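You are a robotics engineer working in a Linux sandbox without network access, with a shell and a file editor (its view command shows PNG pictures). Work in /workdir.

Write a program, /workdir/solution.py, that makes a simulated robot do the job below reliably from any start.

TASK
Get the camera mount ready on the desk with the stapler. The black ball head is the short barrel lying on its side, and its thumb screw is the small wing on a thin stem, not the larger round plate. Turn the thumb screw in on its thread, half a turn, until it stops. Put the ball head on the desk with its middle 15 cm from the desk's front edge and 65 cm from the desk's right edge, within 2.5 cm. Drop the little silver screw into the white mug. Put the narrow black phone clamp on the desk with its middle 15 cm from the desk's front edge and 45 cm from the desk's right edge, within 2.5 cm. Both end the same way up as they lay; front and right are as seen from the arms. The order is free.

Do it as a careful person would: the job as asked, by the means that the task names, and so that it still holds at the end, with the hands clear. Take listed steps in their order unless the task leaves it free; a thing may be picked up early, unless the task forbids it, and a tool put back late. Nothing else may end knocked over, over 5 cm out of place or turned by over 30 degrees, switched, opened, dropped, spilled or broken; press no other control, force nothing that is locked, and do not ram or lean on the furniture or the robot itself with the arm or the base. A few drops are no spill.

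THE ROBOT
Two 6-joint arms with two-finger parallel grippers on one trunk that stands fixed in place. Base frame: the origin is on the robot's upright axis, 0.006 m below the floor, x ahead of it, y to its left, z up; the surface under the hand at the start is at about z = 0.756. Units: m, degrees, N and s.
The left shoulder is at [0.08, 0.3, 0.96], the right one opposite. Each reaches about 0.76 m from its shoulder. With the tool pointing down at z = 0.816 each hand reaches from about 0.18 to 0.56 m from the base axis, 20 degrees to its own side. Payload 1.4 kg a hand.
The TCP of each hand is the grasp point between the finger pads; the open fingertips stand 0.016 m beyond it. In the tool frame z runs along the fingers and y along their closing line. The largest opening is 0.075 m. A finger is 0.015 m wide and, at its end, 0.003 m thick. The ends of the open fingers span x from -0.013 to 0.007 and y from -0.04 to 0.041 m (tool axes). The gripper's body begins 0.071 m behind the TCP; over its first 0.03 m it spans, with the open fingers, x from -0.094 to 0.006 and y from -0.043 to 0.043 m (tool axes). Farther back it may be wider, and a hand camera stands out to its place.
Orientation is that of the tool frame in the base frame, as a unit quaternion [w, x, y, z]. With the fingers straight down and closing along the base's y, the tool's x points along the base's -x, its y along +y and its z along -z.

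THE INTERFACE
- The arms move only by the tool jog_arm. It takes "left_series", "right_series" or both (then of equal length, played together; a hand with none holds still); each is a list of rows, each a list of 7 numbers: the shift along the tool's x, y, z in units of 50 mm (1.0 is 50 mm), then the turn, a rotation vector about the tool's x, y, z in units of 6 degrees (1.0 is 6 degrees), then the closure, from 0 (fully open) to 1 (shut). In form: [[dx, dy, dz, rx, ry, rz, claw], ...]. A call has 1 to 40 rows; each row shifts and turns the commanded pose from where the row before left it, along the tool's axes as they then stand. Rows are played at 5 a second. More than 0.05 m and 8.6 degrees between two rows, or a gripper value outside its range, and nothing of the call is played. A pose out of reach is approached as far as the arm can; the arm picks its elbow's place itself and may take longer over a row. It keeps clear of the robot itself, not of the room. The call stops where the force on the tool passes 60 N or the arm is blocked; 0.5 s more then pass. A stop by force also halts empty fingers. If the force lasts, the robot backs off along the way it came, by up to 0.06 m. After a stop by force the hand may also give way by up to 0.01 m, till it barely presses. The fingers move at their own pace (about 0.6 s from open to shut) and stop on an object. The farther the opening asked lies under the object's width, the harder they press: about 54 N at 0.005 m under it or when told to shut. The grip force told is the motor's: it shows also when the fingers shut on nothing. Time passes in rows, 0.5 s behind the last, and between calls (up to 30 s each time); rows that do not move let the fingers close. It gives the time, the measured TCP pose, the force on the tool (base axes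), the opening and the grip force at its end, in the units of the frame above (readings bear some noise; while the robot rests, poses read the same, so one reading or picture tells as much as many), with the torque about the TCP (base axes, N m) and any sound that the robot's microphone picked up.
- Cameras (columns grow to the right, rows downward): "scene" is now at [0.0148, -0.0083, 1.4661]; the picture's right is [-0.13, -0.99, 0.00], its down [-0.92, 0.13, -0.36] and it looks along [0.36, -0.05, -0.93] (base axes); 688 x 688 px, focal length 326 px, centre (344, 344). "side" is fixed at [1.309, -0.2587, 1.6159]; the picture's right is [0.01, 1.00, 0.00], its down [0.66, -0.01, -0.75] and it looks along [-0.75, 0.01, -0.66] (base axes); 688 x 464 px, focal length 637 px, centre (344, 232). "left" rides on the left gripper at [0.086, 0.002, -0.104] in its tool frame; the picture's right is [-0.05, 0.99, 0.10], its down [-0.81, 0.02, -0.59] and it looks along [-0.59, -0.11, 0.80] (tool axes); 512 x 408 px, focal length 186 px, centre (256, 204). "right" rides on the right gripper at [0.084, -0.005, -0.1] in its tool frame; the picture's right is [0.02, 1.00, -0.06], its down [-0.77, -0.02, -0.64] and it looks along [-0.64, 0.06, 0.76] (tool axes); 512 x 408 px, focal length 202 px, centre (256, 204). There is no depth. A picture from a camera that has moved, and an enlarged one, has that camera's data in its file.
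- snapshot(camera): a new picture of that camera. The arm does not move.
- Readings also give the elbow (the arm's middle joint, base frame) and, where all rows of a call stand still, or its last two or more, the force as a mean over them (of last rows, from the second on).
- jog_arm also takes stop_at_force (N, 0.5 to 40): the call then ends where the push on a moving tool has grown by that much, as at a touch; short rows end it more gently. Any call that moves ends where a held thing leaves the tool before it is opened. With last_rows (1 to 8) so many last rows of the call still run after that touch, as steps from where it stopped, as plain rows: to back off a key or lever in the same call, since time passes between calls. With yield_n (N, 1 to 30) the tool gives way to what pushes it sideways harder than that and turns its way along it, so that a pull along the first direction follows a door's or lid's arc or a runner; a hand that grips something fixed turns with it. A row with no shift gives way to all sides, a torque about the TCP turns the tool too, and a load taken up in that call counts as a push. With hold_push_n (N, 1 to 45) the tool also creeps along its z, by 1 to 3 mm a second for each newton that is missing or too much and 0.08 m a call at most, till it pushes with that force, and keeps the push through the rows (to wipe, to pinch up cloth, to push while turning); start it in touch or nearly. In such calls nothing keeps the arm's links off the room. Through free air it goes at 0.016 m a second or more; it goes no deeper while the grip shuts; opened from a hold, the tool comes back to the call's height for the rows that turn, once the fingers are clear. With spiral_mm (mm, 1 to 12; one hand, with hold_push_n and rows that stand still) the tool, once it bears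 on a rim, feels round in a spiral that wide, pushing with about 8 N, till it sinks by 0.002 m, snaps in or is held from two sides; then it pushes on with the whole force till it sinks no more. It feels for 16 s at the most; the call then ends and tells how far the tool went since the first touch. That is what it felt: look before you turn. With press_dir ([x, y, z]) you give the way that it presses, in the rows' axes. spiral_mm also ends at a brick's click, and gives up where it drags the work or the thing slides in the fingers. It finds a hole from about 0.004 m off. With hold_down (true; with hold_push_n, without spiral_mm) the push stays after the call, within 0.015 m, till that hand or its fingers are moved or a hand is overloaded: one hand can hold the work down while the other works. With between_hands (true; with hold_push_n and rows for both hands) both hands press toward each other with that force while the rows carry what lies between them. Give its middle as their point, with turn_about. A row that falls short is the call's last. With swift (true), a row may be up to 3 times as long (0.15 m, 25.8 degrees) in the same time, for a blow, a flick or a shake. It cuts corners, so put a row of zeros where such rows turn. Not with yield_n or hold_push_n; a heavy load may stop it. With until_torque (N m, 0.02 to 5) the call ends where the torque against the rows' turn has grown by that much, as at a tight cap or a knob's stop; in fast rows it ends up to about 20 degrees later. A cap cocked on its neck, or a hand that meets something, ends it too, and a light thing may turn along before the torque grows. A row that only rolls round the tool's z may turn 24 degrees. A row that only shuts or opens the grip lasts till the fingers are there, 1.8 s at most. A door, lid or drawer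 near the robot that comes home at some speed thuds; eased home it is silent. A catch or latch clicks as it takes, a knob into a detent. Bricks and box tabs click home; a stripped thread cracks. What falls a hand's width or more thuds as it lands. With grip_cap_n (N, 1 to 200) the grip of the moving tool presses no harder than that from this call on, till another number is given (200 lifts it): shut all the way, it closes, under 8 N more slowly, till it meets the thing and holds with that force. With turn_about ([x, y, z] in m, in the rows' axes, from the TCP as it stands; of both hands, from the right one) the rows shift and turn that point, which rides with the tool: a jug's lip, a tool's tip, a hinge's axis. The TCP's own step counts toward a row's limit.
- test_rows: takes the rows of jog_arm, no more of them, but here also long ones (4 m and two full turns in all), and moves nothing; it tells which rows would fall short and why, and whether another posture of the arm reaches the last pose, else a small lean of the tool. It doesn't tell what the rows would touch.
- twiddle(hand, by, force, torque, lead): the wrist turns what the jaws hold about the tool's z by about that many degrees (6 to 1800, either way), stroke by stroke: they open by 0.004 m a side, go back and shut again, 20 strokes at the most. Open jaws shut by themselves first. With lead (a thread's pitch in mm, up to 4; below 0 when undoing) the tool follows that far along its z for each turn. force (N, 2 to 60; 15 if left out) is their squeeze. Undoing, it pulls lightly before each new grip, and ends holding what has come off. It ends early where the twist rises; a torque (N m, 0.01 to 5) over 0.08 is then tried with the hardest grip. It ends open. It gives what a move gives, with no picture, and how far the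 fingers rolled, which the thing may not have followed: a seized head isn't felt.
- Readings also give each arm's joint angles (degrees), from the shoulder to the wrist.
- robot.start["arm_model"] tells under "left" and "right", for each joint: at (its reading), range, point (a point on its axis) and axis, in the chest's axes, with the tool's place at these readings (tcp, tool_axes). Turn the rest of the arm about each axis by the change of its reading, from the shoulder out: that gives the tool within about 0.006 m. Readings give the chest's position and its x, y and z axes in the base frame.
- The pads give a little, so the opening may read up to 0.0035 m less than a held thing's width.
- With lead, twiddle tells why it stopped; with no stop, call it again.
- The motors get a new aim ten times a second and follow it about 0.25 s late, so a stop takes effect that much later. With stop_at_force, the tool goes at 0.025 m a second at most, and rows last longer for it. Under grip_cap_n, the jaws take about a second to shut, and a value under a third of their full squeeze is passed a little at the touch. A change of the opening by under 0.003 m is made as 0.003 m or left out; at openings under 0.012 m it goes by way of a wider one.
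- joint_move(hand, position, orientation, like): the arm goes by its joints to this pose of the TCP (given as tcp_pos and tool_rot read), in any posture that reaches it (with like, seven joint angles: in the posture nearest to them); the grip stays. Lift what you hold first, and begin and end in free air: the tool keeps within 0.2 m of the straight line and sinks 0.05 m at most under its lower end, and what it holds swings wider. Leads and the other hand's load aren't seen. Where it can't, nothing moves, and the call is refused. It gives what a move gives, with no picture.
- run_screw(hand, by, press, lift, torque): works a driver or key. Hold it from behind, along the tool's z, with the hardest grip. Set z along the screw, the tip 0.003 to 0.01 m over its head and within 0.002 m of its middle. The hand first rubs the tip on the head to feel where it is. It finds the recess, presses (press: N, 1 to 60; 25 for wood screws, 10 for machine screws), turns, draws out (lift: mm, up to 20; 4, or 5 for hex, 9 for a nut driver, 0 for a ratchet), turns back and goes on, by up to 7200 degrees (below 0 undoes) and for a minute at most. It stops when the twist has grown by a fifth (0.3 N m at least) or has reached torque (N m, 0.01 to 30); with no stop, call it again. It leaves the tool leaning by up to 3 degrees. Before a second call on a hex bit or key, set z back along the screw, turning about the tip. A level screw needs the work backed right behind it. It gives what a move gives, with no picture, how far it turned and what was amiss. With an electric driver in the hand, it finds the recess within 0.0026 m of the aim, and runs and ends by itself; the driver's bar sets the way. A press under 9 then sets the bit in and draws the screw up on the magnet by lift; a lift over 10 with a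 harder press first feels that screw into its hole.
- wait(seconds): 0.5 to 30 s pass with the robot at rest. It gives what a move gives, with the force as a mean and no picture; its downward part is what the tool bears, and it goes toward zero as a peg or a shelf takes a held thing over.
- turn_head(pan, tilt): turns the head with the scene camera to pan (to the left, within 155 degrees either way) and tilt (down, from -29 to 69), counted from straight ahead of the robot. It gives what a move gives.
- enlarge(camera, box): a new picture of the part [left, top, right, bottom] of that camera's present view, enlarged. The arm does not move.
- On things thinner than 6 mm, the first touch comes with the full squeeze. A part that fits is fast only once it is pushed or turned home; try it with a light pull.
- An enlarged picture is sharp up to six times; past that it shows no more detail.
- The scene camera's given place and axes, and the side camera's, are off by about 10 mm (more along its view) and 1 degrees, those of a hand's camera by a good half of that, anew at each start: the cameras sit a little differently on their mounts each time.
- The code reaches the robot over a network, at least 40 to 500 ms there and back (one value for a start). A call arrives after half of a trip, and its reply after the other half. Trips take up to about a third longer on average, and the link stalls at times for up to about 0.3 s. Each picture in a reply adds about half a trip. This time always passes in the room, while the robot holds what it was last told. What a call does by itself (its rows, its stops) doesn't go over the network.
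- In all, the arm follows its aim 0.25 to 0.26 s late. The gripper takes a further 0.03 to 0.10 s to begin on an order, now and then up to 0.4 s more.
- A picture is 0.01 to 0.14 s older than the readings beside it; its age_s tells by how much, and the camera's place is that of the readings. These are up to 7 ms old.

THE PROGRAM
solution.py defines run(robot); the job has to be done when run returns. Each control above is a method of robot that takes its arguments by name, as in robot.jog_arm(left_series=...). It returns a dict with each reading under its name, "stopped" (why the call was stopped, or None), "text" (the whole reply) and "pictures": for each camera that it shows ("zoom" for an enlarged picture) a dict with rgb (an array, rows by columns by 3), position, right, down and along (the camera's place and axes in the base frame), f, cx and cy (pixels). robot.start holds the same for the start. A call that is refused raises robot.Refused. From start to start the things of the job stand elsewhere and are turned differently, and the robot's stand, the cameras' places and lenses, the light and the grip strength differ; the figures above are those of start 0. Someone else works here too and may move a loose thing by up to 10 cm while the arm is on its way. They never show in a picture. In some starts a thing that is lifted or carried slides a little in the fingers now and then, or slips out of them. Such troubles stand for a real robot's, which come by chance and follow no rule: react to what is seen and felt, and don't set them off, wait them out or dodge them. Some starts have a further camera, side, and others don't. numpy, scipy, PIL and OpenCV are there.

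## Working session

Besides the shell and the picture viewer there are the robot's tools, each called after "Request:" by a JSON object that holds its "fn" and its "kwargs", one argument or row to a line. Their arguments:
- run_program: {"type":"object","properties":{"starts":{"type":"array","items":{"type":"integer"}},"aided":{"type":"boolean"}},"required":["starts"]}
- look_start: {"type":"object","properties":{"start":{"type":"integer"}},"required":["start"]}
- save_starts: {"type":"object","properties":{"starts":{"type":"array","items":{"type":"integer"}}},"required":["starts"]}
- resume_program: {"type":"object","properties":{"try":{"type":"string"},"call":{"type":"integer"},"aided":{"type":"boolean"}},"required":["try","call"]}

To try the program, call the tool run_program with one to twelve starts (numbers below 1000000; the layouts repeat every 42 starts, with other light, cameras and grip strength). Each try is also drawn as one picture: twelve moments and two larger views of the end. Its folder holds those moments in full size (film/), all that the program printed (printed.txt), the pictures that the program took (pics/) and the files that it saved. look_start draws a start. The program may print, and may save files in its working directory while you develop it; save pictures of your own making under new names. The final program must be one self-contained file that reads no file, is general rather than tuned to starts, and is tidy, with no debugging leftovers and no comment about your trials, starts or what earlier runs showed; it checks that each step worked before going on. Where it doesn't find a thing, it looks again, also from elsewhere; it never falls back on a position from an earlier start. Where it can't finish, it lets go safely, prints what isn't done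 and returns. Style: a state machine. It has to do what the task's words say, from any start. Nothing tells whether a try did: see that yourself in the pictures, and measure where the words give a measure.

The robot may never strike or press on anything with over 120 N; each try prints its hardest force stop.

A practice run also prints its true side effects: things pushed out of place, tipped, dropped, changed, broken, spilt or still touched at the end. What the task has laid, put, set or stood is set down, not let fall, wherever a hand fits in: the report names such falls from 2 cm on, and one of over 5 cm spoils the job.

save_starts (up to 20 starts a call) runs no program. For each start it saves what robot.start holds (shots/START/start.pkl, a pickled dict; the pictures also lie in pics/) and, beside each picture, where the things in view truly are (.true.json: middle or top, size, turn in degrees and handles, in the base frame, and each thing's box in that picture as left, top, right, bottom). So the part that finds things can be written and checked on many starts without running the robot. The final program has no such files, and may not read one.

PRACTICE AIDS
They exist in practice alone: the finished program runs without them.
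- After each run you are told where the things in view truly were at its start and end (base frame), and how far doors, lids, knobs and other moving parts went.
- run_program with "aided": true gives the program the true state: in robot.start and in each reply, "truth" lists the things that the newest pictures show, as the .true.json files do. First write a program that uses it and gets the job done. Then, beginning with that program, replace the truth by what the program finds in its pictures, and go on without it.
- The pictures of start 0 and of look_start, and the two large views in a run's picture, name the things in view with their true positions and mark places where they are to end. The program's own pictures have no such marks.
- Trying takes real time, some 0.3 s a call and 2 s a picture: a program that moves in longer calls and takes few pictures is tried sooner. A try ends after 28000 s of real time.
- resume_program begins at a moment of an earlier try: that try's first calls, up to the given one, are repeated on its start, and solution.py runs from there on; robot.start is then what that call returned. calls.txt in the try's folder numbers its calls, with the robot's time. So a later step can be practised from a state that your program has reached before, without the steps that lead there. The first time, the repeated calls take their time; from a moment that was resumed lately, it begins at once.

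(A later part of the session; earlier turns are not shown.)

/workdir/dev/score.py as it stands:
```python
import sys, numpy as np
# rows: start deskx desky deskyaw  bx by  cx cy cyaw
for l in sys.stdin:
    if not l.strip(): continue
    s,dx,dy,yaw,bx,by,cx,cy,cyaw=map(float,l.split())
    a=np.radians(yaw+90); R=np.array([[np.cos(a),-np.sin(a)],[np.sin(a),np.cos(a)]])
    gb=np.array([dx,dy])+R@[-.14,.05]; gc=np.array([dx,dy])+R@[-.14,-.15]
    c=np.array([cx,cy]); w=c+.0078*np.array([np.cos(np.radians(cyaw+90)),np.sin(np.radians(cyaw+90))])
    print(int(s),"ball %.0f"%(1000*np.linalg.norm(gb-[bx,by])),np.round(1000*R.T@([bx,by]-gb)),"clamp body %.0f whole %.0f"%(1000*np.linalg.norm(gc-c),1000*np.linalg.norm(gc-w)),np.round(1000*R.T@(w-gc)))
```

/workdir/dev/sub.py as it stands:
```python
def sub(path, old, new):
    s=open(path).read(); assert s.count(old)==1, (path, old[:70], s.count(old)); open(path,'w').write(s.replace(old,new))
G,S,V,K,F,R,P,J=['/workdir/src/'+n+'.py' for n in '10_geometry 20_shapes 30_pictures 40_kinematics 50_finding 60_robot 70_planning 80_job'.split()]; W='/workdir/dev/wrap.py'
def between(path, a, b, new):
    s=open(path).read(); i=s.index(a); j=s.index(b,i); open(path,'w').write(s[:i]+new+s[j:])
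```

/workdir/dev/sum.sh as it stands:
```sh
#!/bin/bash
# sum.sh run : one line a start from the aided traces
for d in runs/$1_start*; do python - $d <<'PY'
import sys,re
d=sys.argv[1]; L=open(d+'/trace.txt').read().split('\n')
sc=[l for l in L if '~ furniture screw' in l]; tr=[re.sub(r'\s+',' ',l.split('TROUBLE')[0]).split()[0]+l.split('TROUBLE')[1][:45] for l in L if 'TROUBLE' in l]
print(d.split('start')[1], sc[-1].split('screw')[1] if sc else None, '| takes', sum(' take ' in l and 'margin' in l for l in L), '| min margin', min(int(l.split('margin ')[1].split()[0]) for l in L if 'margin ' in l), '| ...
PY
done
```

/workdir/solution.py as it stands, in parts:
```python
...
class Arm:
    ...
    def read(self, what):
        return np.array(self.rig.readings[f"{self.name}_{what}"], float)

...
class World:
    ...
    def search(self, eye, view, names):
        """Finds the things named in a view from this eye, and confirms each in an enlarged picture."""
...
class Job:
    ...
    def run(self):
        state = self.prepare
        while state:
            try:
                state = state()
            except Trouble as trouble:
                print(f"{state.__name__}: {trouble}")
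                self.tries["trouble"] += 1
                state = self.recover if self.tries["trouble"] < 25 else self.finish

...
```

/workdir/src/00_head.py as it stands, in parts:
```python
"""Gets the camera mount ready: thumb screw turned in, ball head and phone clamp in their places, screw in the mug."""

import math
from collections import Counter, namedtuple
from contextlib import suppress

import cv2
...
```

Request:
{"fn": "run_program", "kwargs": {
  "starts": [60,61,62,64,65,69,72,74,80,81,83,95],
  "aided": true
}}

```text
start 60: the program ran to its end; ended at 355 s after 193 calls; force stops 0; side effects: none; picture: runs/019_start60/film.png
truly, at the start (base frame, m): camera ball head middle [0.4, -0.022, 0.759], turned -85.0 degrees; ball head thumb screw middle [0.4, 0.007, 0.759], turned to 0.0 degrees (shut 0.0, open 180.0); front right desk top [0.519, -0.021, 0.741], turned -85.0 degrees; furniture screw middle [0.246, -0.093, 0.747], turned 84.0 degrees; mug middle [0.543, -0.228, 0.79], turned -25.0 degrees; phone clamp middle [0.564, -0.067, 0.755], turned 94.0 degrees; ball head camera plate middle [0.426, -0.039, 0.759], turned to -0.0 degrees (shut 0.0, open 120.0); clamp jaw middle [0.526, -0.069, 0.752], slid to -0.0 (shut 0.0, open 0.032)
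truly, at the end (base frame, m): camera ball head middle [0.379, 0.011, 0.759], turned -45.0 degrees; ball head thumb screw middle [0.361, 0.033, 0.759], turned to 180.0 degrees (shut 0.0, open 180.0); front right desk top [0.519, -0.021, 0.741], turned -85.0 degrees; furniture screw middle [0.508, -0.203, 0.753], turned -115.0 degrees; mug middle [0.543, -0.228, 0.79], turned -25.0 degrees; phone clamp middle [0.399, -0.178, 0.755], turned 107.0 degrees
truly, parts that move: ball head thumb screw turns from 0 (shut) to 180 (open) degrees: 0 at the start, 0 to 180 on the way, 180 at the end; ball head camera plate turns from 0 (shut) to 120 (open) degrees: -0 at the start, -0 to 0.5 on the way, 0.5 at the end; clamp jaw slides from 0 (shut) to 32 (open) mm: -0 at the start, -0 to -0 on the way, -0 at the end; phone stand cradle turns from 0 (shut) to 50 (open) degrees: 0 at the start, 0 to 0 on the way, 0 at the end; stapler arm turns from 0 (shut) to 7 (open) degrees: 0 at the start, 0 to 0 on the way, 0 at the end; staple magazine turns from 0 (shut) to 6 (open) degrees: -0 at the start, -0 to -0 on the way, -0 at the end

start 61: the program ran to its end; ended at 347 s after 192 calls; force stops 0; side effects: none; picture: runs/019_start61/film.png
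truly, at the start (base frame, m): camera ball head middle [0.417, -0.059, 0.765], turned -90.0 degrees; ball head thumb screw middle [0.42, -0.031, 0.765], turned to 0.0 degrees (shut 0.0, open 180.0); front right desk top [0.462, -0.042, 0.747], turned -87.0 degrees; furniture screw middle [0.344, -0.094, 0.753], turned 126.0 degrees; mug middle [0.48, -0.21, 0.797], turned -108.0 degrees; phone clamp middle [0.624, -0.255, 0.76], turned 107.0 degrees; clamp jaw middle [0.588, -0.266, 0.758], slid to -0.0 (shut 0.0, open 0.032); ball head camera plate middle [0.441, -0.079, 0.765], turned to -0.0 degrees (shut 0.0, open 120.0); stapler arm middle [0.664, 0.227, 0.79], turned to 0.0 degrees (shut 0.0, open 7.0); staple magazine middle [0.661, 0.228, 0.768], turned to -0.0 degrees (shut 0.0, open 6.0); stapler middle [0.662, 0.227, 0.76], turned -19.0 degrees; phone stand cradle middle [0.725, 0.121, 0.784], turned to 0.0 degrees (shut 0.0, open 50.0); phone stand middle [0.721, 0.118, 0.758], turned -80.0 degrees
truly, at the end (base frame, m): camera ball head middle [0.32, -0.003, 0.765], turned -30.0 degrees; front right desk top [0.462, -0.042, 0.747], turned -87.0 degrees; mug middle [0.48, -0.21, 0.797], turned -108.0 degrees; phone clamp middle [0.336, -0.202, 0.76], turned 105.0 degrees
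truly, parts that move: ball head thumb screw turns from 0 (shut) to 180 (open) degrees: 0 at the start, 0 to 180 on the way, 180 at the end; clamp jaw slides from 0 (shut) to 32 (open) mm: -0 at the start, -0 to -0 on the way, -0 at the end; ball head camera plate turns from 0 (shut) to 120 (open) degrees: -0 at the start, -0 to 0.5 on the way, 0.5 at the end; stapler arm turns from 0 (shut) to 7 (open) degrees: 0 at the start, 0 to 0 on the way, 0 at the end; staple magazine turns from 0 (shut) to 6 (open) degrees: -0 at the start, -0 to -0 on the way, -0 at the end; phone stand cradle turns from 0 (shut) to 50 (open) degrees: 0 at the start, 0 to 0 on the way, 0 at the end

start 62: the program ran to its end; ended at 544 s after 339 calls; force stops 0; side effects: none; picture: runs/019_start62/film.png
truly, at the start (base frame, m): camera ball head middle [0.513, -0.084, 0.777], turned -96.0 degrees; ball head thumb screw middle [0.518, -0.056, 0.778], turned to 0.0 degrees (shut 0.0, open 180.0); front right desk top [0.493, -0.077, 0.76], turned -89.0 degrees; furniture screw middle [0.417, -0.054, 0.766], turned -169.0 degrees; mug middle [0.562, -0.2, 0.806], turned -24.0 degrees; phone clamp middle [0.742, -0.226, 0.773], turned -52.0 degrees; stapler arm middle [0.587, 0.251, 0.802], turned to 0.0 degrees (shut 0.0, open 7.0); staple magazine middle [0.589, 0.254, 0.781], turned to -0.0 degrees (shut 0.0, open 6.0); stapler middle [0.588, 0.253, 0.773], turned -128.0 degrees; ball head camera plate middle [0.534, -0.106, 0.777], turned to -0.0 degrees (shut 0.0, open 120.0); phone stand cradle middle [0.707, 0.133, 0.797], turned to 0.0 degrees (shut 0.0, open 50.0); phone stand middle [0.703, 0.131, 0.77], turned -82.0 degrees; clamp jaw middle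 [0.772, -0.203, 0.771], slid to -0.0 (shut 0.0, open 0.032)
truly, at the end (base frame, m): camera ball head middle [0.354, -0.032, 0.778], turned -45.0 degrees; ball head thumb screw middle [0.336, -0.01, 0.778], turned to 180.0 degrees (shut 0.0, open 180.0); front right desk top [0.493, -0.077, 0.76], turned -89.0 degrees; furniture screw middle [0.551, -0.173, 0.771], turned -97.0 degrees; mug middle [0.563, -0.201, 0.806], turned -27.0 degrees; phone clamp middle [0.345, -0.235, 0.773], turned -75.0 degrees
truly, parts that move: ball head thumb screw turns from 0 (shut) to 180 (open) degrees: 0 at the start, 0 to 180 on the way, 180 at the end; stapler arm turns from 0 (shut) to 7 (open) degrees: 0 at the start, 0 to 0 on the way, 0 at the end; staple magazine turns from 0 (shut) to 6 (open) degrees: -0 at the start, -0 to -0 on the way, -0 at the end; ball head camera plate turns from 0 (shut) to 120 (open) degrees: -0 at the start, -0 to 0.4 on the way, 0.4 at the end; phone stand cradle turns from 0 (shut) to 50 (open) degrees: 0 at the start, 0 to 0 on the way, 0 at the end; clamp jaw slides from 0 (shut) to 32 (open) mm: -0 at the start, -0 to -0 on the way, -0 at the end

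start 64: the program ran to its end; ended at 371 s after 228 calls; force stops 0; side effects: none; picture: runs/019_start64/film.png
truly, at the start (base frame, m): camera ball head middle [0.546, 0.076, 0.777], turned -104.0 degrees; ball head thumb screw middle [0.555, 0.102, 0.777], turned to 0.0 degrees (shut 0.0, open 180.0); front right desk top [0.506, -0.109, 0.76], turned -92.0 degrees; furniture screw middle [0.46, -0.178, 0.766], turned -174.0 degrees; mug middle [0.621, -0.154, 0.806], turned -147.0 degrees; phone clamp middle [0.755, -0.238, 0.773], turned -163.0 degrees; stapler arm middle [0.663, 0.241, 0.802], turned to 0.0 degrees (shut 0.0, open 7.0); staple magazine middle [0.663, 0.244, 0.781], turned to -0.0 degrees (shut 0.0, open 6.0); stapler middle [0.663, 0.243, 0.773], turned -93.0 degrees; ball head camera plate middle [0.564, 0.051, 0.777], turned to -0.0 degrees (shut 0.0, open 120.0); clamp jaw middle [0.766, -0.274, 0.771], slid to -0.0 (shut 0.0, open 0.032); phone stand cradle middle [0.782, 0.127, 0.797], turned to 0.0 degrees (shut 0.0, open 50.0); phone stand middle [0.778, 0.125, 0.77], turned -86.0 degrees
truly, at the end (base frame, m): camera ball head middle [0.373, -0.057, 0.777], turned -44.0 degrees; ball head thumb screw middle [0.355, -0.036, 0.777], turned to 180.0 degrees (shut 0.0, open 180.0); front right desk top [0.506, -0.109, 0.76], turned -92.0 degrees; mug middle [0.621, -0.154, 0.806], turned -147.0 degrees; phone clamp middle [0.35, -0.25, 0.773], turned -144.0 degrees
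truly, parts that move: ball head thumb screw turns from 0 (shut) to 180 (open) degrees: 0 at the start, 0 to 180 on the way, 180 at the end; stapler arm turns from 0 (shut) to 7 (open) degrees: 0 at the start, 0 to 0 on the way, 0 at the end; staple magazine turns from 0 (shut) to 6 (open) degrees: -0 at the start, -0 to -0 on the way, -0 at the end; ball head camera plate turns from 0 (shut) to 120 (open) degrees: -0 at the start, -0 to 11.4 on the way, 10 at the end; clamp jaw slides from 0 (shut) to 32 (open) mm: -0 at the start, -0 to -0 on the way, -0 at the end; phone stand cradle turns from 0 (shut) to 50 (open) degrees: 0 at the start, 0 to 0 on the way, 0 at the end

start 65: the program ran to its end; ended at 425 s after 231 calls; force stops 0; side effects: none; picture: runs/019_start65/film.png
truly, at the start (base frame, m): camera ball head middle [0.453, 0.011, 0.765], turned -78.0 degrees; ball head thumb screw middle [0.45, 0.039, 0.765], turned to 0.0 degrees (shut 0.0, open 180.0); front right desk top [0.494, -0.156, 0.748], turned -91.0 degrees; mug middle [0.567, -0.285, 0.799], turned -50.0 degrees; phone clamp middle [0.728, -0.391, 0.761], turned -35.0 degrees; stapler arm middle [0.658, 0.175, 0.79], turned to 0.0 degrees (shut 0.0, open 7.0); staple magazine middle [0.657, 0.177, 0.769], turned to -0.0 degrees (shut 0.0, open 6.0); stapler middle [0.657, 0.176, 0.761], turned -65.0 degrees; ball head camera plate middle [0.481, -0.003, 0.765], turned to -0.0 degrees (shut 0.0, open 120.0); clamp jaw middle [0.75, -0.36, 0.758], slid to -0.0 (shut 0.0, open 0.032); phone stand cradle middle [0.702, 0.056, 0.785], turned to 0.0 degrees (shut 0.0, open 50.0); phone stand middle [0.697, 0.053, 0.758], turned -80.0 degrees
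truly, at the end (base frame, m): camera ball head middle [0.36, -0.106, 0.765], turned -61.0 degrees; ball head thumb screw middle [0.348, -0.08, 0.765], turned to 180.0 degrees (shut 0.0, open 180.0); front right desk top [0.494, -0.156, 0.748], turned -91.0 degrees; mug middle [0.567, -0.285, 0.799], turned -50.0 degrees; phone clamp middle [0.355, -0.31, 0.761], turned 20.0 degrees
truly, parts that move: ball head thumb screw turns from 0 (shut) to 180 (open) degrees: 0 at the start, 0 to 180 on the way, 180 at the end; stapler arm turns from 0 (shut) to 7 (open) degrees: 0 at the start, 0 to 0 on the way, 0 at the end; staple magazine turns from 0 (shut) to 6 (open) degrees: -0 at the start, -0 to -0 on the way, -0 at the end; ball head camera plate turns from 0 (shut) to 120 (open) degrees: -0 at the start, -0 to 5.1 on the way, 2.8 at the end; clamp jaw slides from 0 (shut) to 32 (open) mm: -0 at the start, -0 to -0 on the way, -0 at the end; phone stand cradle turns from 0 (shut) to 50 (open) degrees: 0 at the start, 0 to 0 on the way, 0 at the end
take_ball_head: the thing is not where it was

start 69: the program ran to its end; ended at 375 s after 219 calls; force stops 0; side effects: none; picture: runs/019_start69/film.png
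truly, at the start (base frame, m): camera ball head middle [0.391, 0.058, 0.77], turned -94.0 degrees; ball head thumb screw middle [0.395, 0.086, 0.77], turned to 0.0 degrees (shut 0.0, open 180.0); front right desk top [0.474, -0.02, 0.753], turned -84.0 degrees; furniture screw middle [0.259, -0.332, 0.759], turned -180.0 degrees; mug middle [0.549, -0.296, 0.799], turned 63.0 degrees; phone clamp middle [0.757, -0.324, 0.766], turned -161.0 degrees; ball head camera plate middle [0.413, 0.037, 0.77], turned to -0.0 degrees (shut 0.0, open 120.0)
truly, at the end (base frame, m): camera ball head middle [0.334, 0.016, 0.77], turned -45.0 degrees; ball head thumb screw middle [0.317, 0.038, 0.77], turned to 180.0 degrees (shut 0.0, open 180.0); front right desk top [0.474, -0.02, 0.753], turned -84.0 degrees; mug middle [0.549, -0.296, 0.799], turned 63.0 degrees; phone clamp middle [0.359, -0.182, 0.766], turned 106.0 degrees
truly, parts that move: ball head thumb screw turns from 0 (shut) to 180 (open) degrees: 0 at the start, 0 to 180 on the way, 180 at the end; ball head camera plate turns from 0 (shut) to 120 (open) degrees: -0 at the start, -0 to 0.2 on the way, 0.1 at the end; stapler arm turns from 0 (shut) to 7 (open) degrees: 0 at the start, 0 to 0 on the way, 0 at the end; phone stand cradle turns from 0 (shut) to 50 (open) degrees: 0 at the start, 0 to 0 on the way, 0 at the end; clamp jaw slides from 0 (shut) to 32 (open) mm: -0 at the start, -0 to -0 on the way, -0 at the end; staple magazine turns from 0 (shut) to 6 (open) degrees: -0 at the start, -0 to -0 on the way, -0 at the end

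start 72: the program ran to its end; ended at 378 s after 226 calls; force stops 0; side effects: none; picture: runs/019_start72/film.png
truly, at the start (base frame, m): camera ball head middle [0.414, -0.186, 0.758], turned -90.0 degrees; ball head thumb screw middle [0.417, -0.158, 0.758], turned to 0.0 degrees (shut 0.0, open 180.0); front right desk top [0.436, -0.1, 0.741], turned -94.0 degrees; furniture screw middle [0.324, -0.137, 0.747], turned -149.0 degrees; mug middle [0.525, -0.397, 0.789], turned 125.0 degrees; phone clamp middle [0.651, -0.457, 0.754], turned 66.0 degrees; ball head camera plate middle [0.438, -0.206, 0.758], turned to -0.0 degrees (shut 0.0, open 120.0); clamp jaw middle [0.616, -0.442, 0.752], slid to -0.0 (shut 0.0, open 0.032)
truly, at the end (base frame, m): camera ball head middle [0.3, -0.044, 0.758], turned -30.0 degrees; ball head thumb screw middle [0.277, -0.027, 0.758], turned to 179.9 degrees (shut 0.0, open 180.0); front right desk top [0.436, -0.1, 0.741], turned -94.0 degrees; furniture screw middle [0.535, -0.415, 0.752], turned -133.0 degrees; mug middle [0.525, -0.397, 0.789], turned 125.0 degrees; phone clamp middle [0.292, -0.247, 0.754], turned 56.0 degrees
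truly, parts that move: ball head thumb screw turns from 0 (shut) to 180 (open) degrees: 0 at the start, 0 to 180 on the way, 179.9 at the end; ball head camera plate turns from 0 (shut) to 120 (open) degrees: -0 at the start, -0 to 9 on the way, 7.3 at the end; clamp jaw slides from 0 (shut) to 32 (open) mm: -0 at the start, -0 to -0 on the way, -0 at the end; stapler arm turns from 0 (shut) to 7 (open) degrees: 0 at the start, 0 to 0 on the way, 0 at the end; staple magazine turns from 0 (shut) to 6 (open) degrees: -0 at the start, -0 to -0 on the way, -0 at the end; phone stand cradle turns from 0 (shut) to 50 (open) degrees: 0 at the start, 0 to 0 on the way, 0 at the end
present: stopped in row 11 (right hand): the held thing left the tool

start 74: the program ran to its end; ended at 448 s after 300 calls; force stops 0; side effects: none; picture: runs/019_start74/film.png
truly, at the start (base frame, m): camera ball head middle [0.588, -0.047, 0.761], turned -98.0 degrees; ball head thumb screw middle [0.595, -0.02, 0.761], turned to 0.0 degrees (shut 0.0, open 180.0); front right desk top [0.509, -0.136, 0.744], turned -97.0 degrees; furniture screw middle [0.248, -0.247, 0.749], turned -146.0 degrees; mug middle [0.609, -0.277, 0.793], turned -148.0 degrees; phone clamp middle [0.717, -0.274, 0.757], turned -165.0 degrees
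truly, at the end (base frame, m): camera ball head middle [0.376, -0.074, 0.761], turned -60.0 degrees; ball head thumb screw middle [0.364, -0.048, 0.761], turned to 180.0 degrees (shut 0.0, open 180.0); front right desk top [0.509, -0.136, 0.744], turned -97.0 degrees; mug middle [0.608, -0.276, 0.793], turned -148.0 degrees; phone clamp middle [0.342, -0.27, 0.757], turned -90.0 degrees
truly, parts that move: ball head thumb screw turns from 0 (shut) to 180 (open) degrees: 0 at the start, 0 to 180 on the way, 180 at the end; ball head camera plate turns from 0 (shut) to 120 (open) degrees: -0 at the start, -0 to 5.9 on the way, 5.4 at the end; stapler arm turns from 0 (shut) to 7 (open) degrees: 0 at the start, 0 to 0 on the way, 0 at the end; staple magazine turns from 0 (shut) to 6 (open) degrees: -0 at the start, -0 to -0 on the way, -0 at the end; phone stand cradle turns from 0 (shut) to 50 (open) degrees: 0 at the start, 0 to 0 on the way, 0 at the end; clamp jaw slides from 0 (shut) to 32 (open) mm: -0 at the start, -0 to -0 on the way, -0 at the end
take_ball_head: the thing is not where it was

start 80: the program ran to its end; ended at 332 s after 210 calls; force stops 0; side effects: none; picture: runs/019_start80/film.png
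truly, at the start (base frame, m): camera ball head middle [0.551, 0.032, 0.774], turned -104.0 degrees; ball head thumb screw middle [0.56, 0.058, 0.774], turned to 0.0 degrees (shut 0.0, open 180.0); front right desk top [0.506, -0.049, 0.757], turned -90.0 degrees; furniture screw middle [0.365, -0.064, 0.763], turned 76.0 degrees; mug middle [0.575, -0.156, 0.806], turned -46.0 degrees; phone clamp middle [0.717, -0.221, 0.77], turned -170.0 degrees; stapler arm middle [0.608, 0.21, 0.799], turned to 0.0 degrees (shut 0.0, open 7.0); staple magazine middle [0.606, 0.212, 0.778], turned to -0.0 degrees (shut 0.0, open 6.0); stapler middle [0.607, 0.211, 0.77], turned -37.0 degrees; clamp jaw middle [0.724, -0.259, 0.768], slid to -0.0 (shut 0.0, open 0.032); ball head camera plate middle [0.569, 0.007, 0.774], turned to -0.0 degrees (shut 0.0, open 120.0); phone stand cradle middle [0.718, 0.156, 0.794], turned to 0.0 degrees (shut 0.0, open 50.0); phone stand middle [0.714, 0.153, 0.767], turned -81.0 degrees
truly, at the end (base frame, m): camera ball head middle [0.37, -0.003, 0.774], turned -46.0 degrees; ball head thumb screw middle [0.353, 0.019, 0.774], turned to 180.0 degrees (shut 0.0, open 180.0); front right desk top [0.506, -0.049, 0.757], turned -90.0 degrees; furniture screw middle [0.575, -0.125, 0.768], turned -46.0 degrees; mug middle [0.575, -0.156, 0.806], turned -46.0 degrees; phone clamp middle [0.361, -0.195, 0.77], turned -164.0 degrees
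truly, parts that move: ball head thumb screw turns from 0 (shut) to 180 (open) degrees: 0 at the start, 0 to 180 on the way, 180 at the end; stapler arm turns from 0 (shut) to 7 (open) degrees: 0 at the start, 0 to 0 on the way, 0 at the end; staple magazine turns from 0 (shut) to 6 (open) degrees: -0 at the start, -0 to -0 on the way, -0 at the end; clamp jaw slides from 0 (shut) to 32 (open) mm: -0 at the start, -0 to -0 on the way, -0 at the end; ball head camera plate turns from 0 (shut) to 120 (open) degrees: -0 at the start, -0 to 0.7 on the way, 0.6 at the end; phone stand cradle turns from 0 (shut) to 50 (open) degrees: 0 at the start, 0 to 0 on the way, 0 at the end

start 81: the program ran to its end; ended at 355 s after 212 calls; force stops 0; side effects: none; picture: runs/019_start81/film.png
truly, at the start (base frame, m): camera ball head middle [0.281, 0.054, 0.76], turned -85.0 degrees; ball head thumb screw middle [0.281, 0.082, 0.76], turned to 0.0 degrees (shut 0.0, open 180.0); front right desk top [0.47, -0.084, 0.742], turned -90.0 degrees; mug middle [0.476, -0.151, 0.793], turned -168.0 degrees; phone clamp middle [0.634, -0.211, 0.756], turned 75.0 degrees; ball head camera plate middle [0.306, 0.037, 0.76], turned to -0.0 degrees (shut 0.0, open 120.0); stapler arm middle [0.567, 0.129, 0.785], turned to 0.0 degrees (shut 0.0, open 7.0); staple magazine middle [0.568, 0.132, 0.764], turned to -0.0 degrees (shut 0.0, open 6.0); stapler middle [0.568, 0.13, 0.756], turned -123.0 degrees; clamp jaw middle [0.597, -0.201, 0.753], slid to -0.0 (shut 0.0, open 0.032)
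truly, at the end (base frame, m): camera ball head middle [0.323, -0.034, 0.76], turned -46.0 degrees; ball head thumb screw middle [0.306, -0.012, 0.76], turned to 180.0 degrees (shut 0.0, open 180.0); front right desk top [0.47, -0.084, 0.742], turned -90.0 degrees; mug middle [0.476, -0.151, 0.793], turned -168.0 degrees; phone clamp middle [0.329, -0.247, 0.756], turned -31.0 degrees
truly, parts that move: ball head thumb screw turns from 0 (shut) to 180 (open) degrees: 0 at the start, 0 to 180 on the way, 180 at the end; ball head camera plate turns from 0 (shut) to 120 (open) degrees: -0 at the start, -0 to 0.7 on the way, 0.7 at the end; stapler arm turns from 0 (shut) to 7 (open) degrees: 0 at the start, 0 to 0 on the way, 0 at the end; staple magazine turns from 0 (shut) to 6 (open) degrees: -0 at the start, -0 to -0 on the way, -0 at the end; clamp jaw slides from 0 (shut) to 32 (open) mm: -0 at the start, -0 to -0 on the way, -0 at the end; phone stand cradle turns from 0 (shut) to 50 (open) degrees: 0 at the start, 0 to 0 on the way, 0 at the end
take_ball_head: the thing is not where it was

start 83: the program ran to its end; ended at 319 s after 193 calls; force stops 0; side effects: none; picture: runs/019_start83/film.png
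truly, at the start (base frame, m): camera ball head middle [0.596, -0.053, 0.773], turned -109.0 degrees; ball head thumb screw middle [0.608, -0.028, 0.773], turned to 0.0 degrees (shut 0.0, open 180.0); front right desk top [0.495, -0.11, 0.755], turned -97.0 degrees; furniture screw middle [0.335, -0.195, 0.761], turned 166.0 degrees; mug middle [0.652, -0.188, 0.801], turned 99.0 degrees; phone clamp middle [0.573, -0.443, 0.769], turned 145.0 degrees; clamp jaw middle [0.552, -0.474, 0.766], slid to -0.0 (shut 0.0, open 0.032); ball head camera plate middle [0.612, -0.08, 0.773], turned to 0.0 degrees (shut 0.0, open 120.0); stapler arm middle [0.763, 0.114, 0.798], turned to 0.0 degrees (shut 0.0, open 7.0); staple magazine middle [0.762, 0.117, 0.777], turned to -0.0 degrees (shut 0.0, open 6.0); stapler middle [0.763, 0.116, 0.768], turned -63.0 degrees
truly, at the end (base frame, m): camera ball head middle [0.363, -0.047, 0.773], turned -45.0 degrees; ball head thumb screw middle [0.345, -0.025, 0.773], turned to 180.0 degrees (shut 0.0, open 180.0); front right desk top [0.495, -0.11, 0.755], turned -97.0 degrees; mug middle [0.65, -0.188, 0.801], turned 100.0 degrees; phone clamp middle [0.338, -0.233, 0.769], turned -164.0 degrees
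truly, parts that move: ball head thumb screw turns from 0 (shut) to 180 (open) degrees: 0 at the start, 0 to 180 on the way, 180 at the end; clamp jaw slides from 0 (shut) to 32 (open) mm: -0 at the start, -0 to -0 on the way, -0 at the end; ball head camera plate turns from 0 (shut) to 120 (open) degrees: 0 at the start, 0 to 0.2 on the way, 0.2 at the end; stapler arm turns from 0 (shut) to 7 (open) degrees: 0 at the start, 0 to 0 on the way, 0 at the end; staple magazine turns from 0 (shut) to 6 (open) degrees: -0 at the start, -0 to -0 on the way, -0 at the end; phone stand cradle turns from 0 (shut) to 50 (open) degrees: 0 at the start, 0 to 0 on the way, 0 at the end

start 95: the program ran to its end; ended at 323 s after 184 calls; force stops 0; side effects: none; picture: runs/019_start95/film.png
truly, at the start (base frame, m): camera ball head middle [0.647, -0.078, 0.76], turned -98.0 degrees; ball head thumb screw middle [0.653, -0.05, 0.76], turned to 0.0 degrees (shut 0.0, open 180.0); front right desk top [0.533, -0.124, 0.742], turned -93.0 degrees; furniture screw middle [0.422, -0.279, 0.748], turned 6.0 degrees; mug middle [0.592, -0.344, 0.789], turned -115.0 degrees; phone clamp middle [0.743, -0.189, 0.755], turned 7.0 degrees
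truly, at the end (base frame, m): camera ball head middle [0.402, -0.064, 0.76], turned -60.0 degrees; ball head thumb screw middle [0.39, -0.038, 0.76], turned to 180.0 degrees (shut 0.0, open 180.0); front right desk top [0.533, -0.124, 0.742], turned -93.0 degrees; mug middle [0.592, -0.344, 0.789], turned -115.0 degrees; phone clamp middle [0.383, -0.273, 0.755], turned 0.0 degrees
truly, parts that move: ball head thumb screw turns from 0 (shut) to 180 (open) degrees: 0 at the start, 0 to 180 on the way, 180 at the end; stapler arm turns from 0 (shut) to 7 (open) degrees: 0 at the start, 0 to 0 on the way, 0 at the end; staple magazine turns from 0 (shut) to 6 (open) degrees: -0 at the start, -0 to -0 on the way, -0 at the end; ball head camera plate turns from 0 (shut) to 120 (open) degrees: -0 at the start, -0 to 0.1 on the way, -0 at the end; clamp jaw slides from 0 (shut) to 32 (open) mm: -0 at the start, -0 to -0 on the way, -0 at the end; phone stand cradle turns from 0 (shut) to 50 (open) degrees: 0 at the start, 0 to 0 on the way, 0 at the end
```

```bash
cd /workdir; python dev/score.py <<'EOF'
60 .519 -.021 -85 .379 .011 .399 -.178 107
61 .462 -.042 -87 .32 -.003 .336 -.202 105
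62 .493 -.077 -89 .354 -.032 .345 -.235 -75
64 .506 -.109 -92 .373 -.057 .35 -.25 -144
65 .494 -.156 -91 .36 -.106 .355 -.31 20
69 .474 -.02 -84 .334 .016 .359 -.182 106
72 .436 -.1 -94 .3 -.044 .292 -.247 56
74 .509 -.136 -97 .376 -.074 .342 -.27 -90
80 .506 -.049 -90 .37 -.003 .361 -.195 -164
81 .47 -.084 -90 .323 -.034 .329 -.247 -31
83 .495 -.11 -97 .363 -.047 .338 -.233 -164
95 .533 -.124 -93 .402 -.064 .383 -.273 0
EOF
dev/sum.sh 019
```

```text
60 ball 7 [ 3. -6.] clamp body 8 whole 3 [-1.  2.]
61 ball 4 [ 0. -4.] clamp body 7 whole 5 [-2. -5.]
62 ball 3 [ 2. -3.] clamp body 12 whole 5 [-3. -4.]
64 ball 6 [ 5. -3.] clamp body 12 whole 7 [-6. -3.]
65 ball 6 [ 5. -2.] clamp body 7 whole 1 [1. 1.]
69 ball 5 [5. 0.] clamp body 9 whole 1 [ 1. -0.]
72 ball 4 [ 0. -4.] clamp body 9 whole 3 [-0. -3.]
74 ball 5 [ 0. -5.] clamp body 10 whole 3 [-2. -2.]
80 ball 6 [ 4. -4.] clamp body 6 whole 5 [-3. -3.]
81 ball 7 [-7.  0.] clamp body 13 whole 7 [ 3. -6.]
83 ball 4 [ 1. -4.] clamp body 9 whole 3 [2. 2.]
95 ball 7 [6. 3.] clamp body 7 whole 3 [-2.  1.]
60  [0.508, -0.203, 0.753] -115.0 92 | takes 3 | min margin 28 | 
61  [0.503, -0.185, 0.759] 62.0 92 | takes 3 | min margin 25 | 
62  [0.551, -0.174, 0.772] -98.0 113 | takes 6 | min margin 10 | 
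64  [0.632, -0.151, 0.773] -78.0 11 | takes 3 | min margin 3 | 
65  [0.573, -0.272, 0.76] -65.0 112 | takes 5 | min margin 21 | 78 adopt the thing is not where it was
69  [0.552, -0.289, 0.768] -179.0 88 | takes 4 | min margin 14 | 
72  [0.535, -0.415, 0.752] -133.0 113 | takes 4 | min margin 10 | 107 play stopped in row 11 (right hand): the hel
74  [0.647, -0.278, 0.756] 166.0 64 | takes 6 | min margin 3 | 92 adopt the thing is not where it was
80  [0.575, -0.125, 0.768] -46.0 112 | takes 3 | min margin 22 | 
81  [0.487, -0.126, 0.754] -27.0 99 | takes 4 | min margin 13 | 84 adopt the thing is not where it was
83  [0.655, -0.182, 0.767] -174.0 113 | takes 3 | min margin 26 | 
95  [0.594, -0.347, 0.753] 92.0 112 | takes 3 | min margin 19 | 
```

View /workdir/runs/019_start74/film.png

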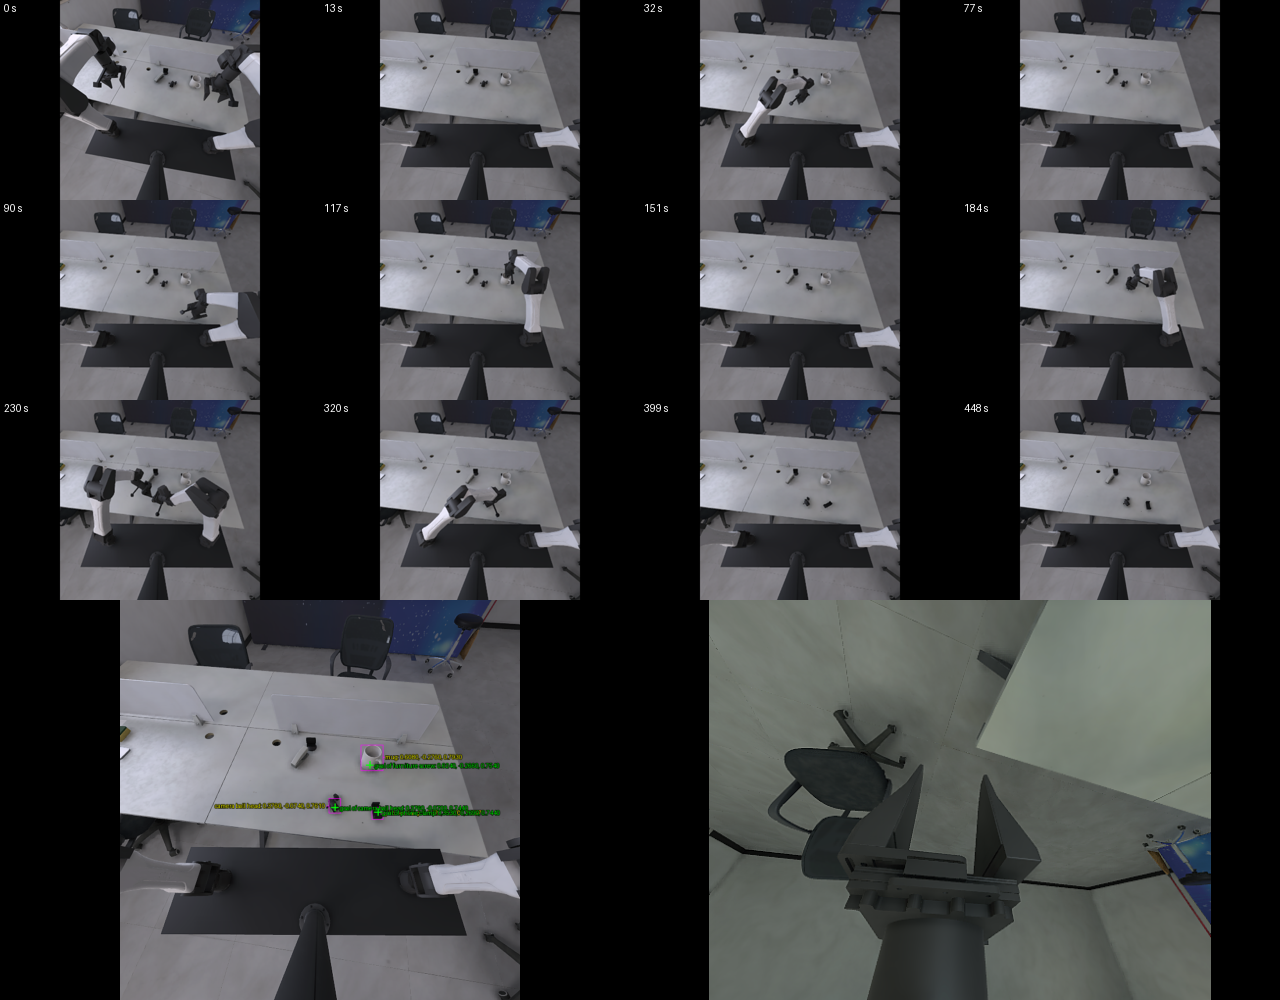

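```bash
cd /workdir && for d in runs/01[89]_start*; do echo -n "${d#*start}: "; grep " roll " $d/trace.txt | tail -1 | sed -E 's/.*roll ([0-9]+) .* T ([-0-9.]+) .* F (\[[^]]*\]) (.*)/\1 T\2 F\3 \4/'; done | paste - - ; cat build.sh
```

```text
39: 177 T-0.18 F[-0 -0 0] w4.0 h34.0 180.0	84: 176 T-0.19 F[4 -1 1] w3.9 h34.2 180.0
86: 177 T-0.31 F[-0 -1 -0] w4.0 h34.1 180.0	87: 180 T-0.10 F[1 0 1] w4.1 h34.0 180.0
88: 181 T-0.11 F[0 0 0] w3.8 h33.8 180.0	90: 177 T-0.14 F[1 0 0] w3.9 h33.8 180.0
91: 175 T-0.17 F[3 3 0] w3.9 h34.1 180.0	97: 176 T-0.23 F[1 -0 -0] w4.0 h34.0 180.0
98: 176 T-0.14 F[0 -1 0] w3.8 h34.6 180.0	99: 177 T-0.11 F[-6 1 2] w3.7 h33.8 180.0
60: 175 T-0.23 F[1 -0 0] w3.8 h34.0 180.0	61: 175 T-0.26 F[-3 0 -0] w3.9 h34.0 180.0
62: 176 T-0.19 F[0 -0 0] w3.9 h34.1 180.0	64: 183 T-0.38 F[-0 -1 0] w4.1 h34.3 180.0
65: 182 T-0.11 F[-1 0 1] w3.9 h34.0 180.0	69: 175 T-0.23 F[-2 1 -1] w3.9 h34.1 180.0
72: 176 T-0.04 F[3 0 -1] w3.8 h34.2 179.9	74: 176 T-0.30 F[3 -1 -0] w3.7 h34.0 180.0
80: 186 T-0.16 F[1 -1 -1] w3.8 h33.8 180.0	81: 0 T-0.10 F[2 1 0] w3.9 h33.9 180.0
83: 177 T-0.12 F[-0 -0 1] w3.9 h34.2 180.0	95: 176 T-0.15 F[-2 1 -0] w4.0 h34.1 180.0
#!/bin/bash
cd /workdir; cat src/*.py > solution.py; [ "$1" = final ] || cat dev/wrap.py >> solution.py; python -m py_compile solution.py && wc -l solution.py
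```

```bash
cd /workdir && grep -E " roll |seat" runs/019_start81/trace.txt | sed -n '14,30p' | sed -E 's/lead [^T]*//' | cut -c1-110; cat > /tmp/e.py <<'EOF'
exec(open('/workdir/dev/sub.py').read())
H='/workdir/src/00_head.py'
sub(H,'''"""Gets the camera mount ready: thumb screw turned in, ball head and phone clamp in their places, screw in the mug."""''',
'''"""Gets the camera mount ready: thumb screw turned in, ball head and phone clamp in their places, screw in the mug.

The scene camera finds the desk and the things by fitting their outlines, and the fingertips feel the desk's height.
Before each grip the hand's own camera corrects the arm's readings. One hand holds the ball head while the other turns
its thumb screw. Job is the state machine: after every chore, and after any trouble, it looks at the desk anew.
"""''')
sub(J,'''            except Trouble as trouble:
                print(f"{state.__name__}: {trouble}")
''','''            except (Trouble, ValueError, cv2.error) as trouble:  # the last two come from a picture that allows no fit
                print(f"Trouble in {state.__name__}: {trouble}.")
''')
EOF
python /tmp/e.py; ./build.sh final; awk 'length>120{print FNR": "length}' solution.py; python - <<'EOF'
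import ast,re,collections
src=open('/workdir/solution.py').read(); t=ast.parse(src)
names=collections.Counter(re.findall(r'[A-Za-z_]\w*',src))
defs=[n.name for n in ast.walk(t) if isinstance(n,(ast.FunctionDef,ast.ClassDef))]
defs+=[x.id for n in t.body if isinstance(n,ast.Assign) for tg in n.targets for x in ast.walk(tg) if isinstance(x,ast.Name)]
print('unused',[d for d in defs if names[d]<2])
attrs=[n.attr for n in ast.walk(t) if isinstance(n,ast.Attribute) and isinstance(n.ctx,ast.Store)]
loads={n.attr for n in ast.walk(t) if isinstance(n,ast.Attribute) and isinstance(n.ctx,ast.Load)}
print('unread attrs',set(attrs)-loads)
for f in ast.walk(t):
    if isinstance(f,ast.FunctionDef):
        st={n.id for n in ast.walk(f) if isinstance(n,ast.Name) and isinstance(n.ctx,ast.Store)}|{a.arg for a in f.args.args}
        ld={n.id for n in ast.walk(f) if isinstance(n,ast.Name) and isinstance(n.ctx,ast.Load)}
        if st-ld-{'_','self','cls'}: print(f.name,st-ld-{'_','self','cls'})
print([l for l in src.split('\n') if re.search(r'truth|open\(|pickle|imwrite|trial|debug|TODO',l)])
EOF
grep -n "#" solution.py | grep -v -- "-----" | cut -c1-150
```

```text
135  230.3   roll 130 T -0.11 0.03 F [4 2 1] w3.9 h33.9 142.2
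136  231.6   roll 142 T -0.19 0.07 F [6 2 -1] w3.9 h33.9 154.0
137  232.8   roll 154 T -0.20 0.09 F [7 0 -0] w3.9 h33.9 166.0
138  233.8   roll 167 T -0.15 -0.03 F [3 0 0] w3.9 h33.9 173.4
139  234.6   roll 174 T -0.12 0.08 F [4 1 0] w3.9 h33.9 176.5
140  235.4   roll 177 T -0.08 0.04 F [2 1 -0] w3.9 h33.9 179.3
141  236.3   roll 180 T -0.29 -0.30 F [-0 -0 0] w3.9 h33.9 180.0
142  237.1   roll 182 T -0.31 -0.07 F [6 -0 -1] w3.9 h33.9 180.0
143  237.9   roll 186 T -0.29 -0.13 F [4 1 1] w3.9 h33.9 180.0
144  238.7   roll 188 T -0.36 -0.20 F [4 0 -1] w3.9 h33.9 180.0
145  239.6   roll 192 T -0.27 -0.16 F [2 -1 0] w3.9 h33.9 180.0
146  240.4   roll 194 T -0.32 -0.16 F [3 -1 1] w3.9 h33.9 180.0
147  241.2   roll 198 T -0.29 -0.12 F [4 -1 2] w3.9 h33.9 180.0
148  242.0   roll 0 T -0.10 -0.02 F [2 1 0] w3.9 h33.9 180.0
151  244.7   seat [2.6 -0.2 0.3][-0.3 18.7 -0.5] q0.89 w33.9
155  261.3   seat [-0.4 0.1 1.5][-0.1 1.8 0.2] q0.95 w33.9
198  327.3   seat [-0.9 -0.1 -0.1][0.2 1.2 0.4] q0.89 w8.7
1828 solution.py
unused []
unread attrs set()
[]
124:# The top of the robot's own shoulder plate and the arms' feet on it, in the base frame.
128:# The desk's usual width and its depth up to the seam under the divider; how high other things on it may be.
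132:# The hand, in the tool frame.
169:# The ball head: x along the barrel toward the ball, y toward the thumb screw, origin in the barrel's middle.
197:# The phone clamp on its back: x along it, origin under its middle.
202:# The mug: x toward its handle, origin under its middle.
210:# The little screw on its side: x toward its tip, origin in its middle.
528:Desk = namedtuple("Desk", "frame depth width")  # frame: origin in the front right corner, x to the back, y to the left
870:        self.leads = np.outer([-1, 1], self.FRICTION_LEAD)  # how far each joint trails its command, either way
908:    # moving
920:            if "out of reach" in reply["text"]:  # an absolute move on the spot makes the commanded pose known again
990:    # seeing
1101:GOALS = {"ball head": (0.15, 0.65), "clamp": (0.15, 0.45)}  # from the desk's front edge and from its right edge
1102:HOVER = 0.045  # how far above a grasp the hand stops to look
1103:CARRY = 0.024  # how far above the desk things are carried
1104:AMPLE = 0.025  # more room than this makes no plan better
1106:# Where and how the fingers can shut on a thing, in its frame; play is how far off square they may come to it.
1108:# T and seat are the tool's pose in the thing's frame, before and after the fingers have turned the thing square.
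1124:    if name == "ball head":  # round the rear of its barrel
1128:    if name == "clamp":  # across a jaw, across the middle, or by the wall of a jaw
1133:    if name == "mug":  # by its rim
1182:    # looking
1206:            spots = spot_specks(self.plan_of(view, -0.04), self.floor, 5)  # short of the divider's own screws
1240:    # clearance
1308:    # choosing
1424:TRIES = 6  # for each chore
1427:STOP_TORQUE = 0.17  # beyond what the free thread takes
1447:            except (Trouble, ValueError, cv2.error) as trouble:  # the last two come from a picture that allows no fit
1452:    # states
1585:        arm.doubt = 2 * arm.doubt  # the holder's bias counts too
1674:    # steps that the states share
1767:        if thing.name == "screw":  # too small to show its distance, so the desk is felt before the second look
```

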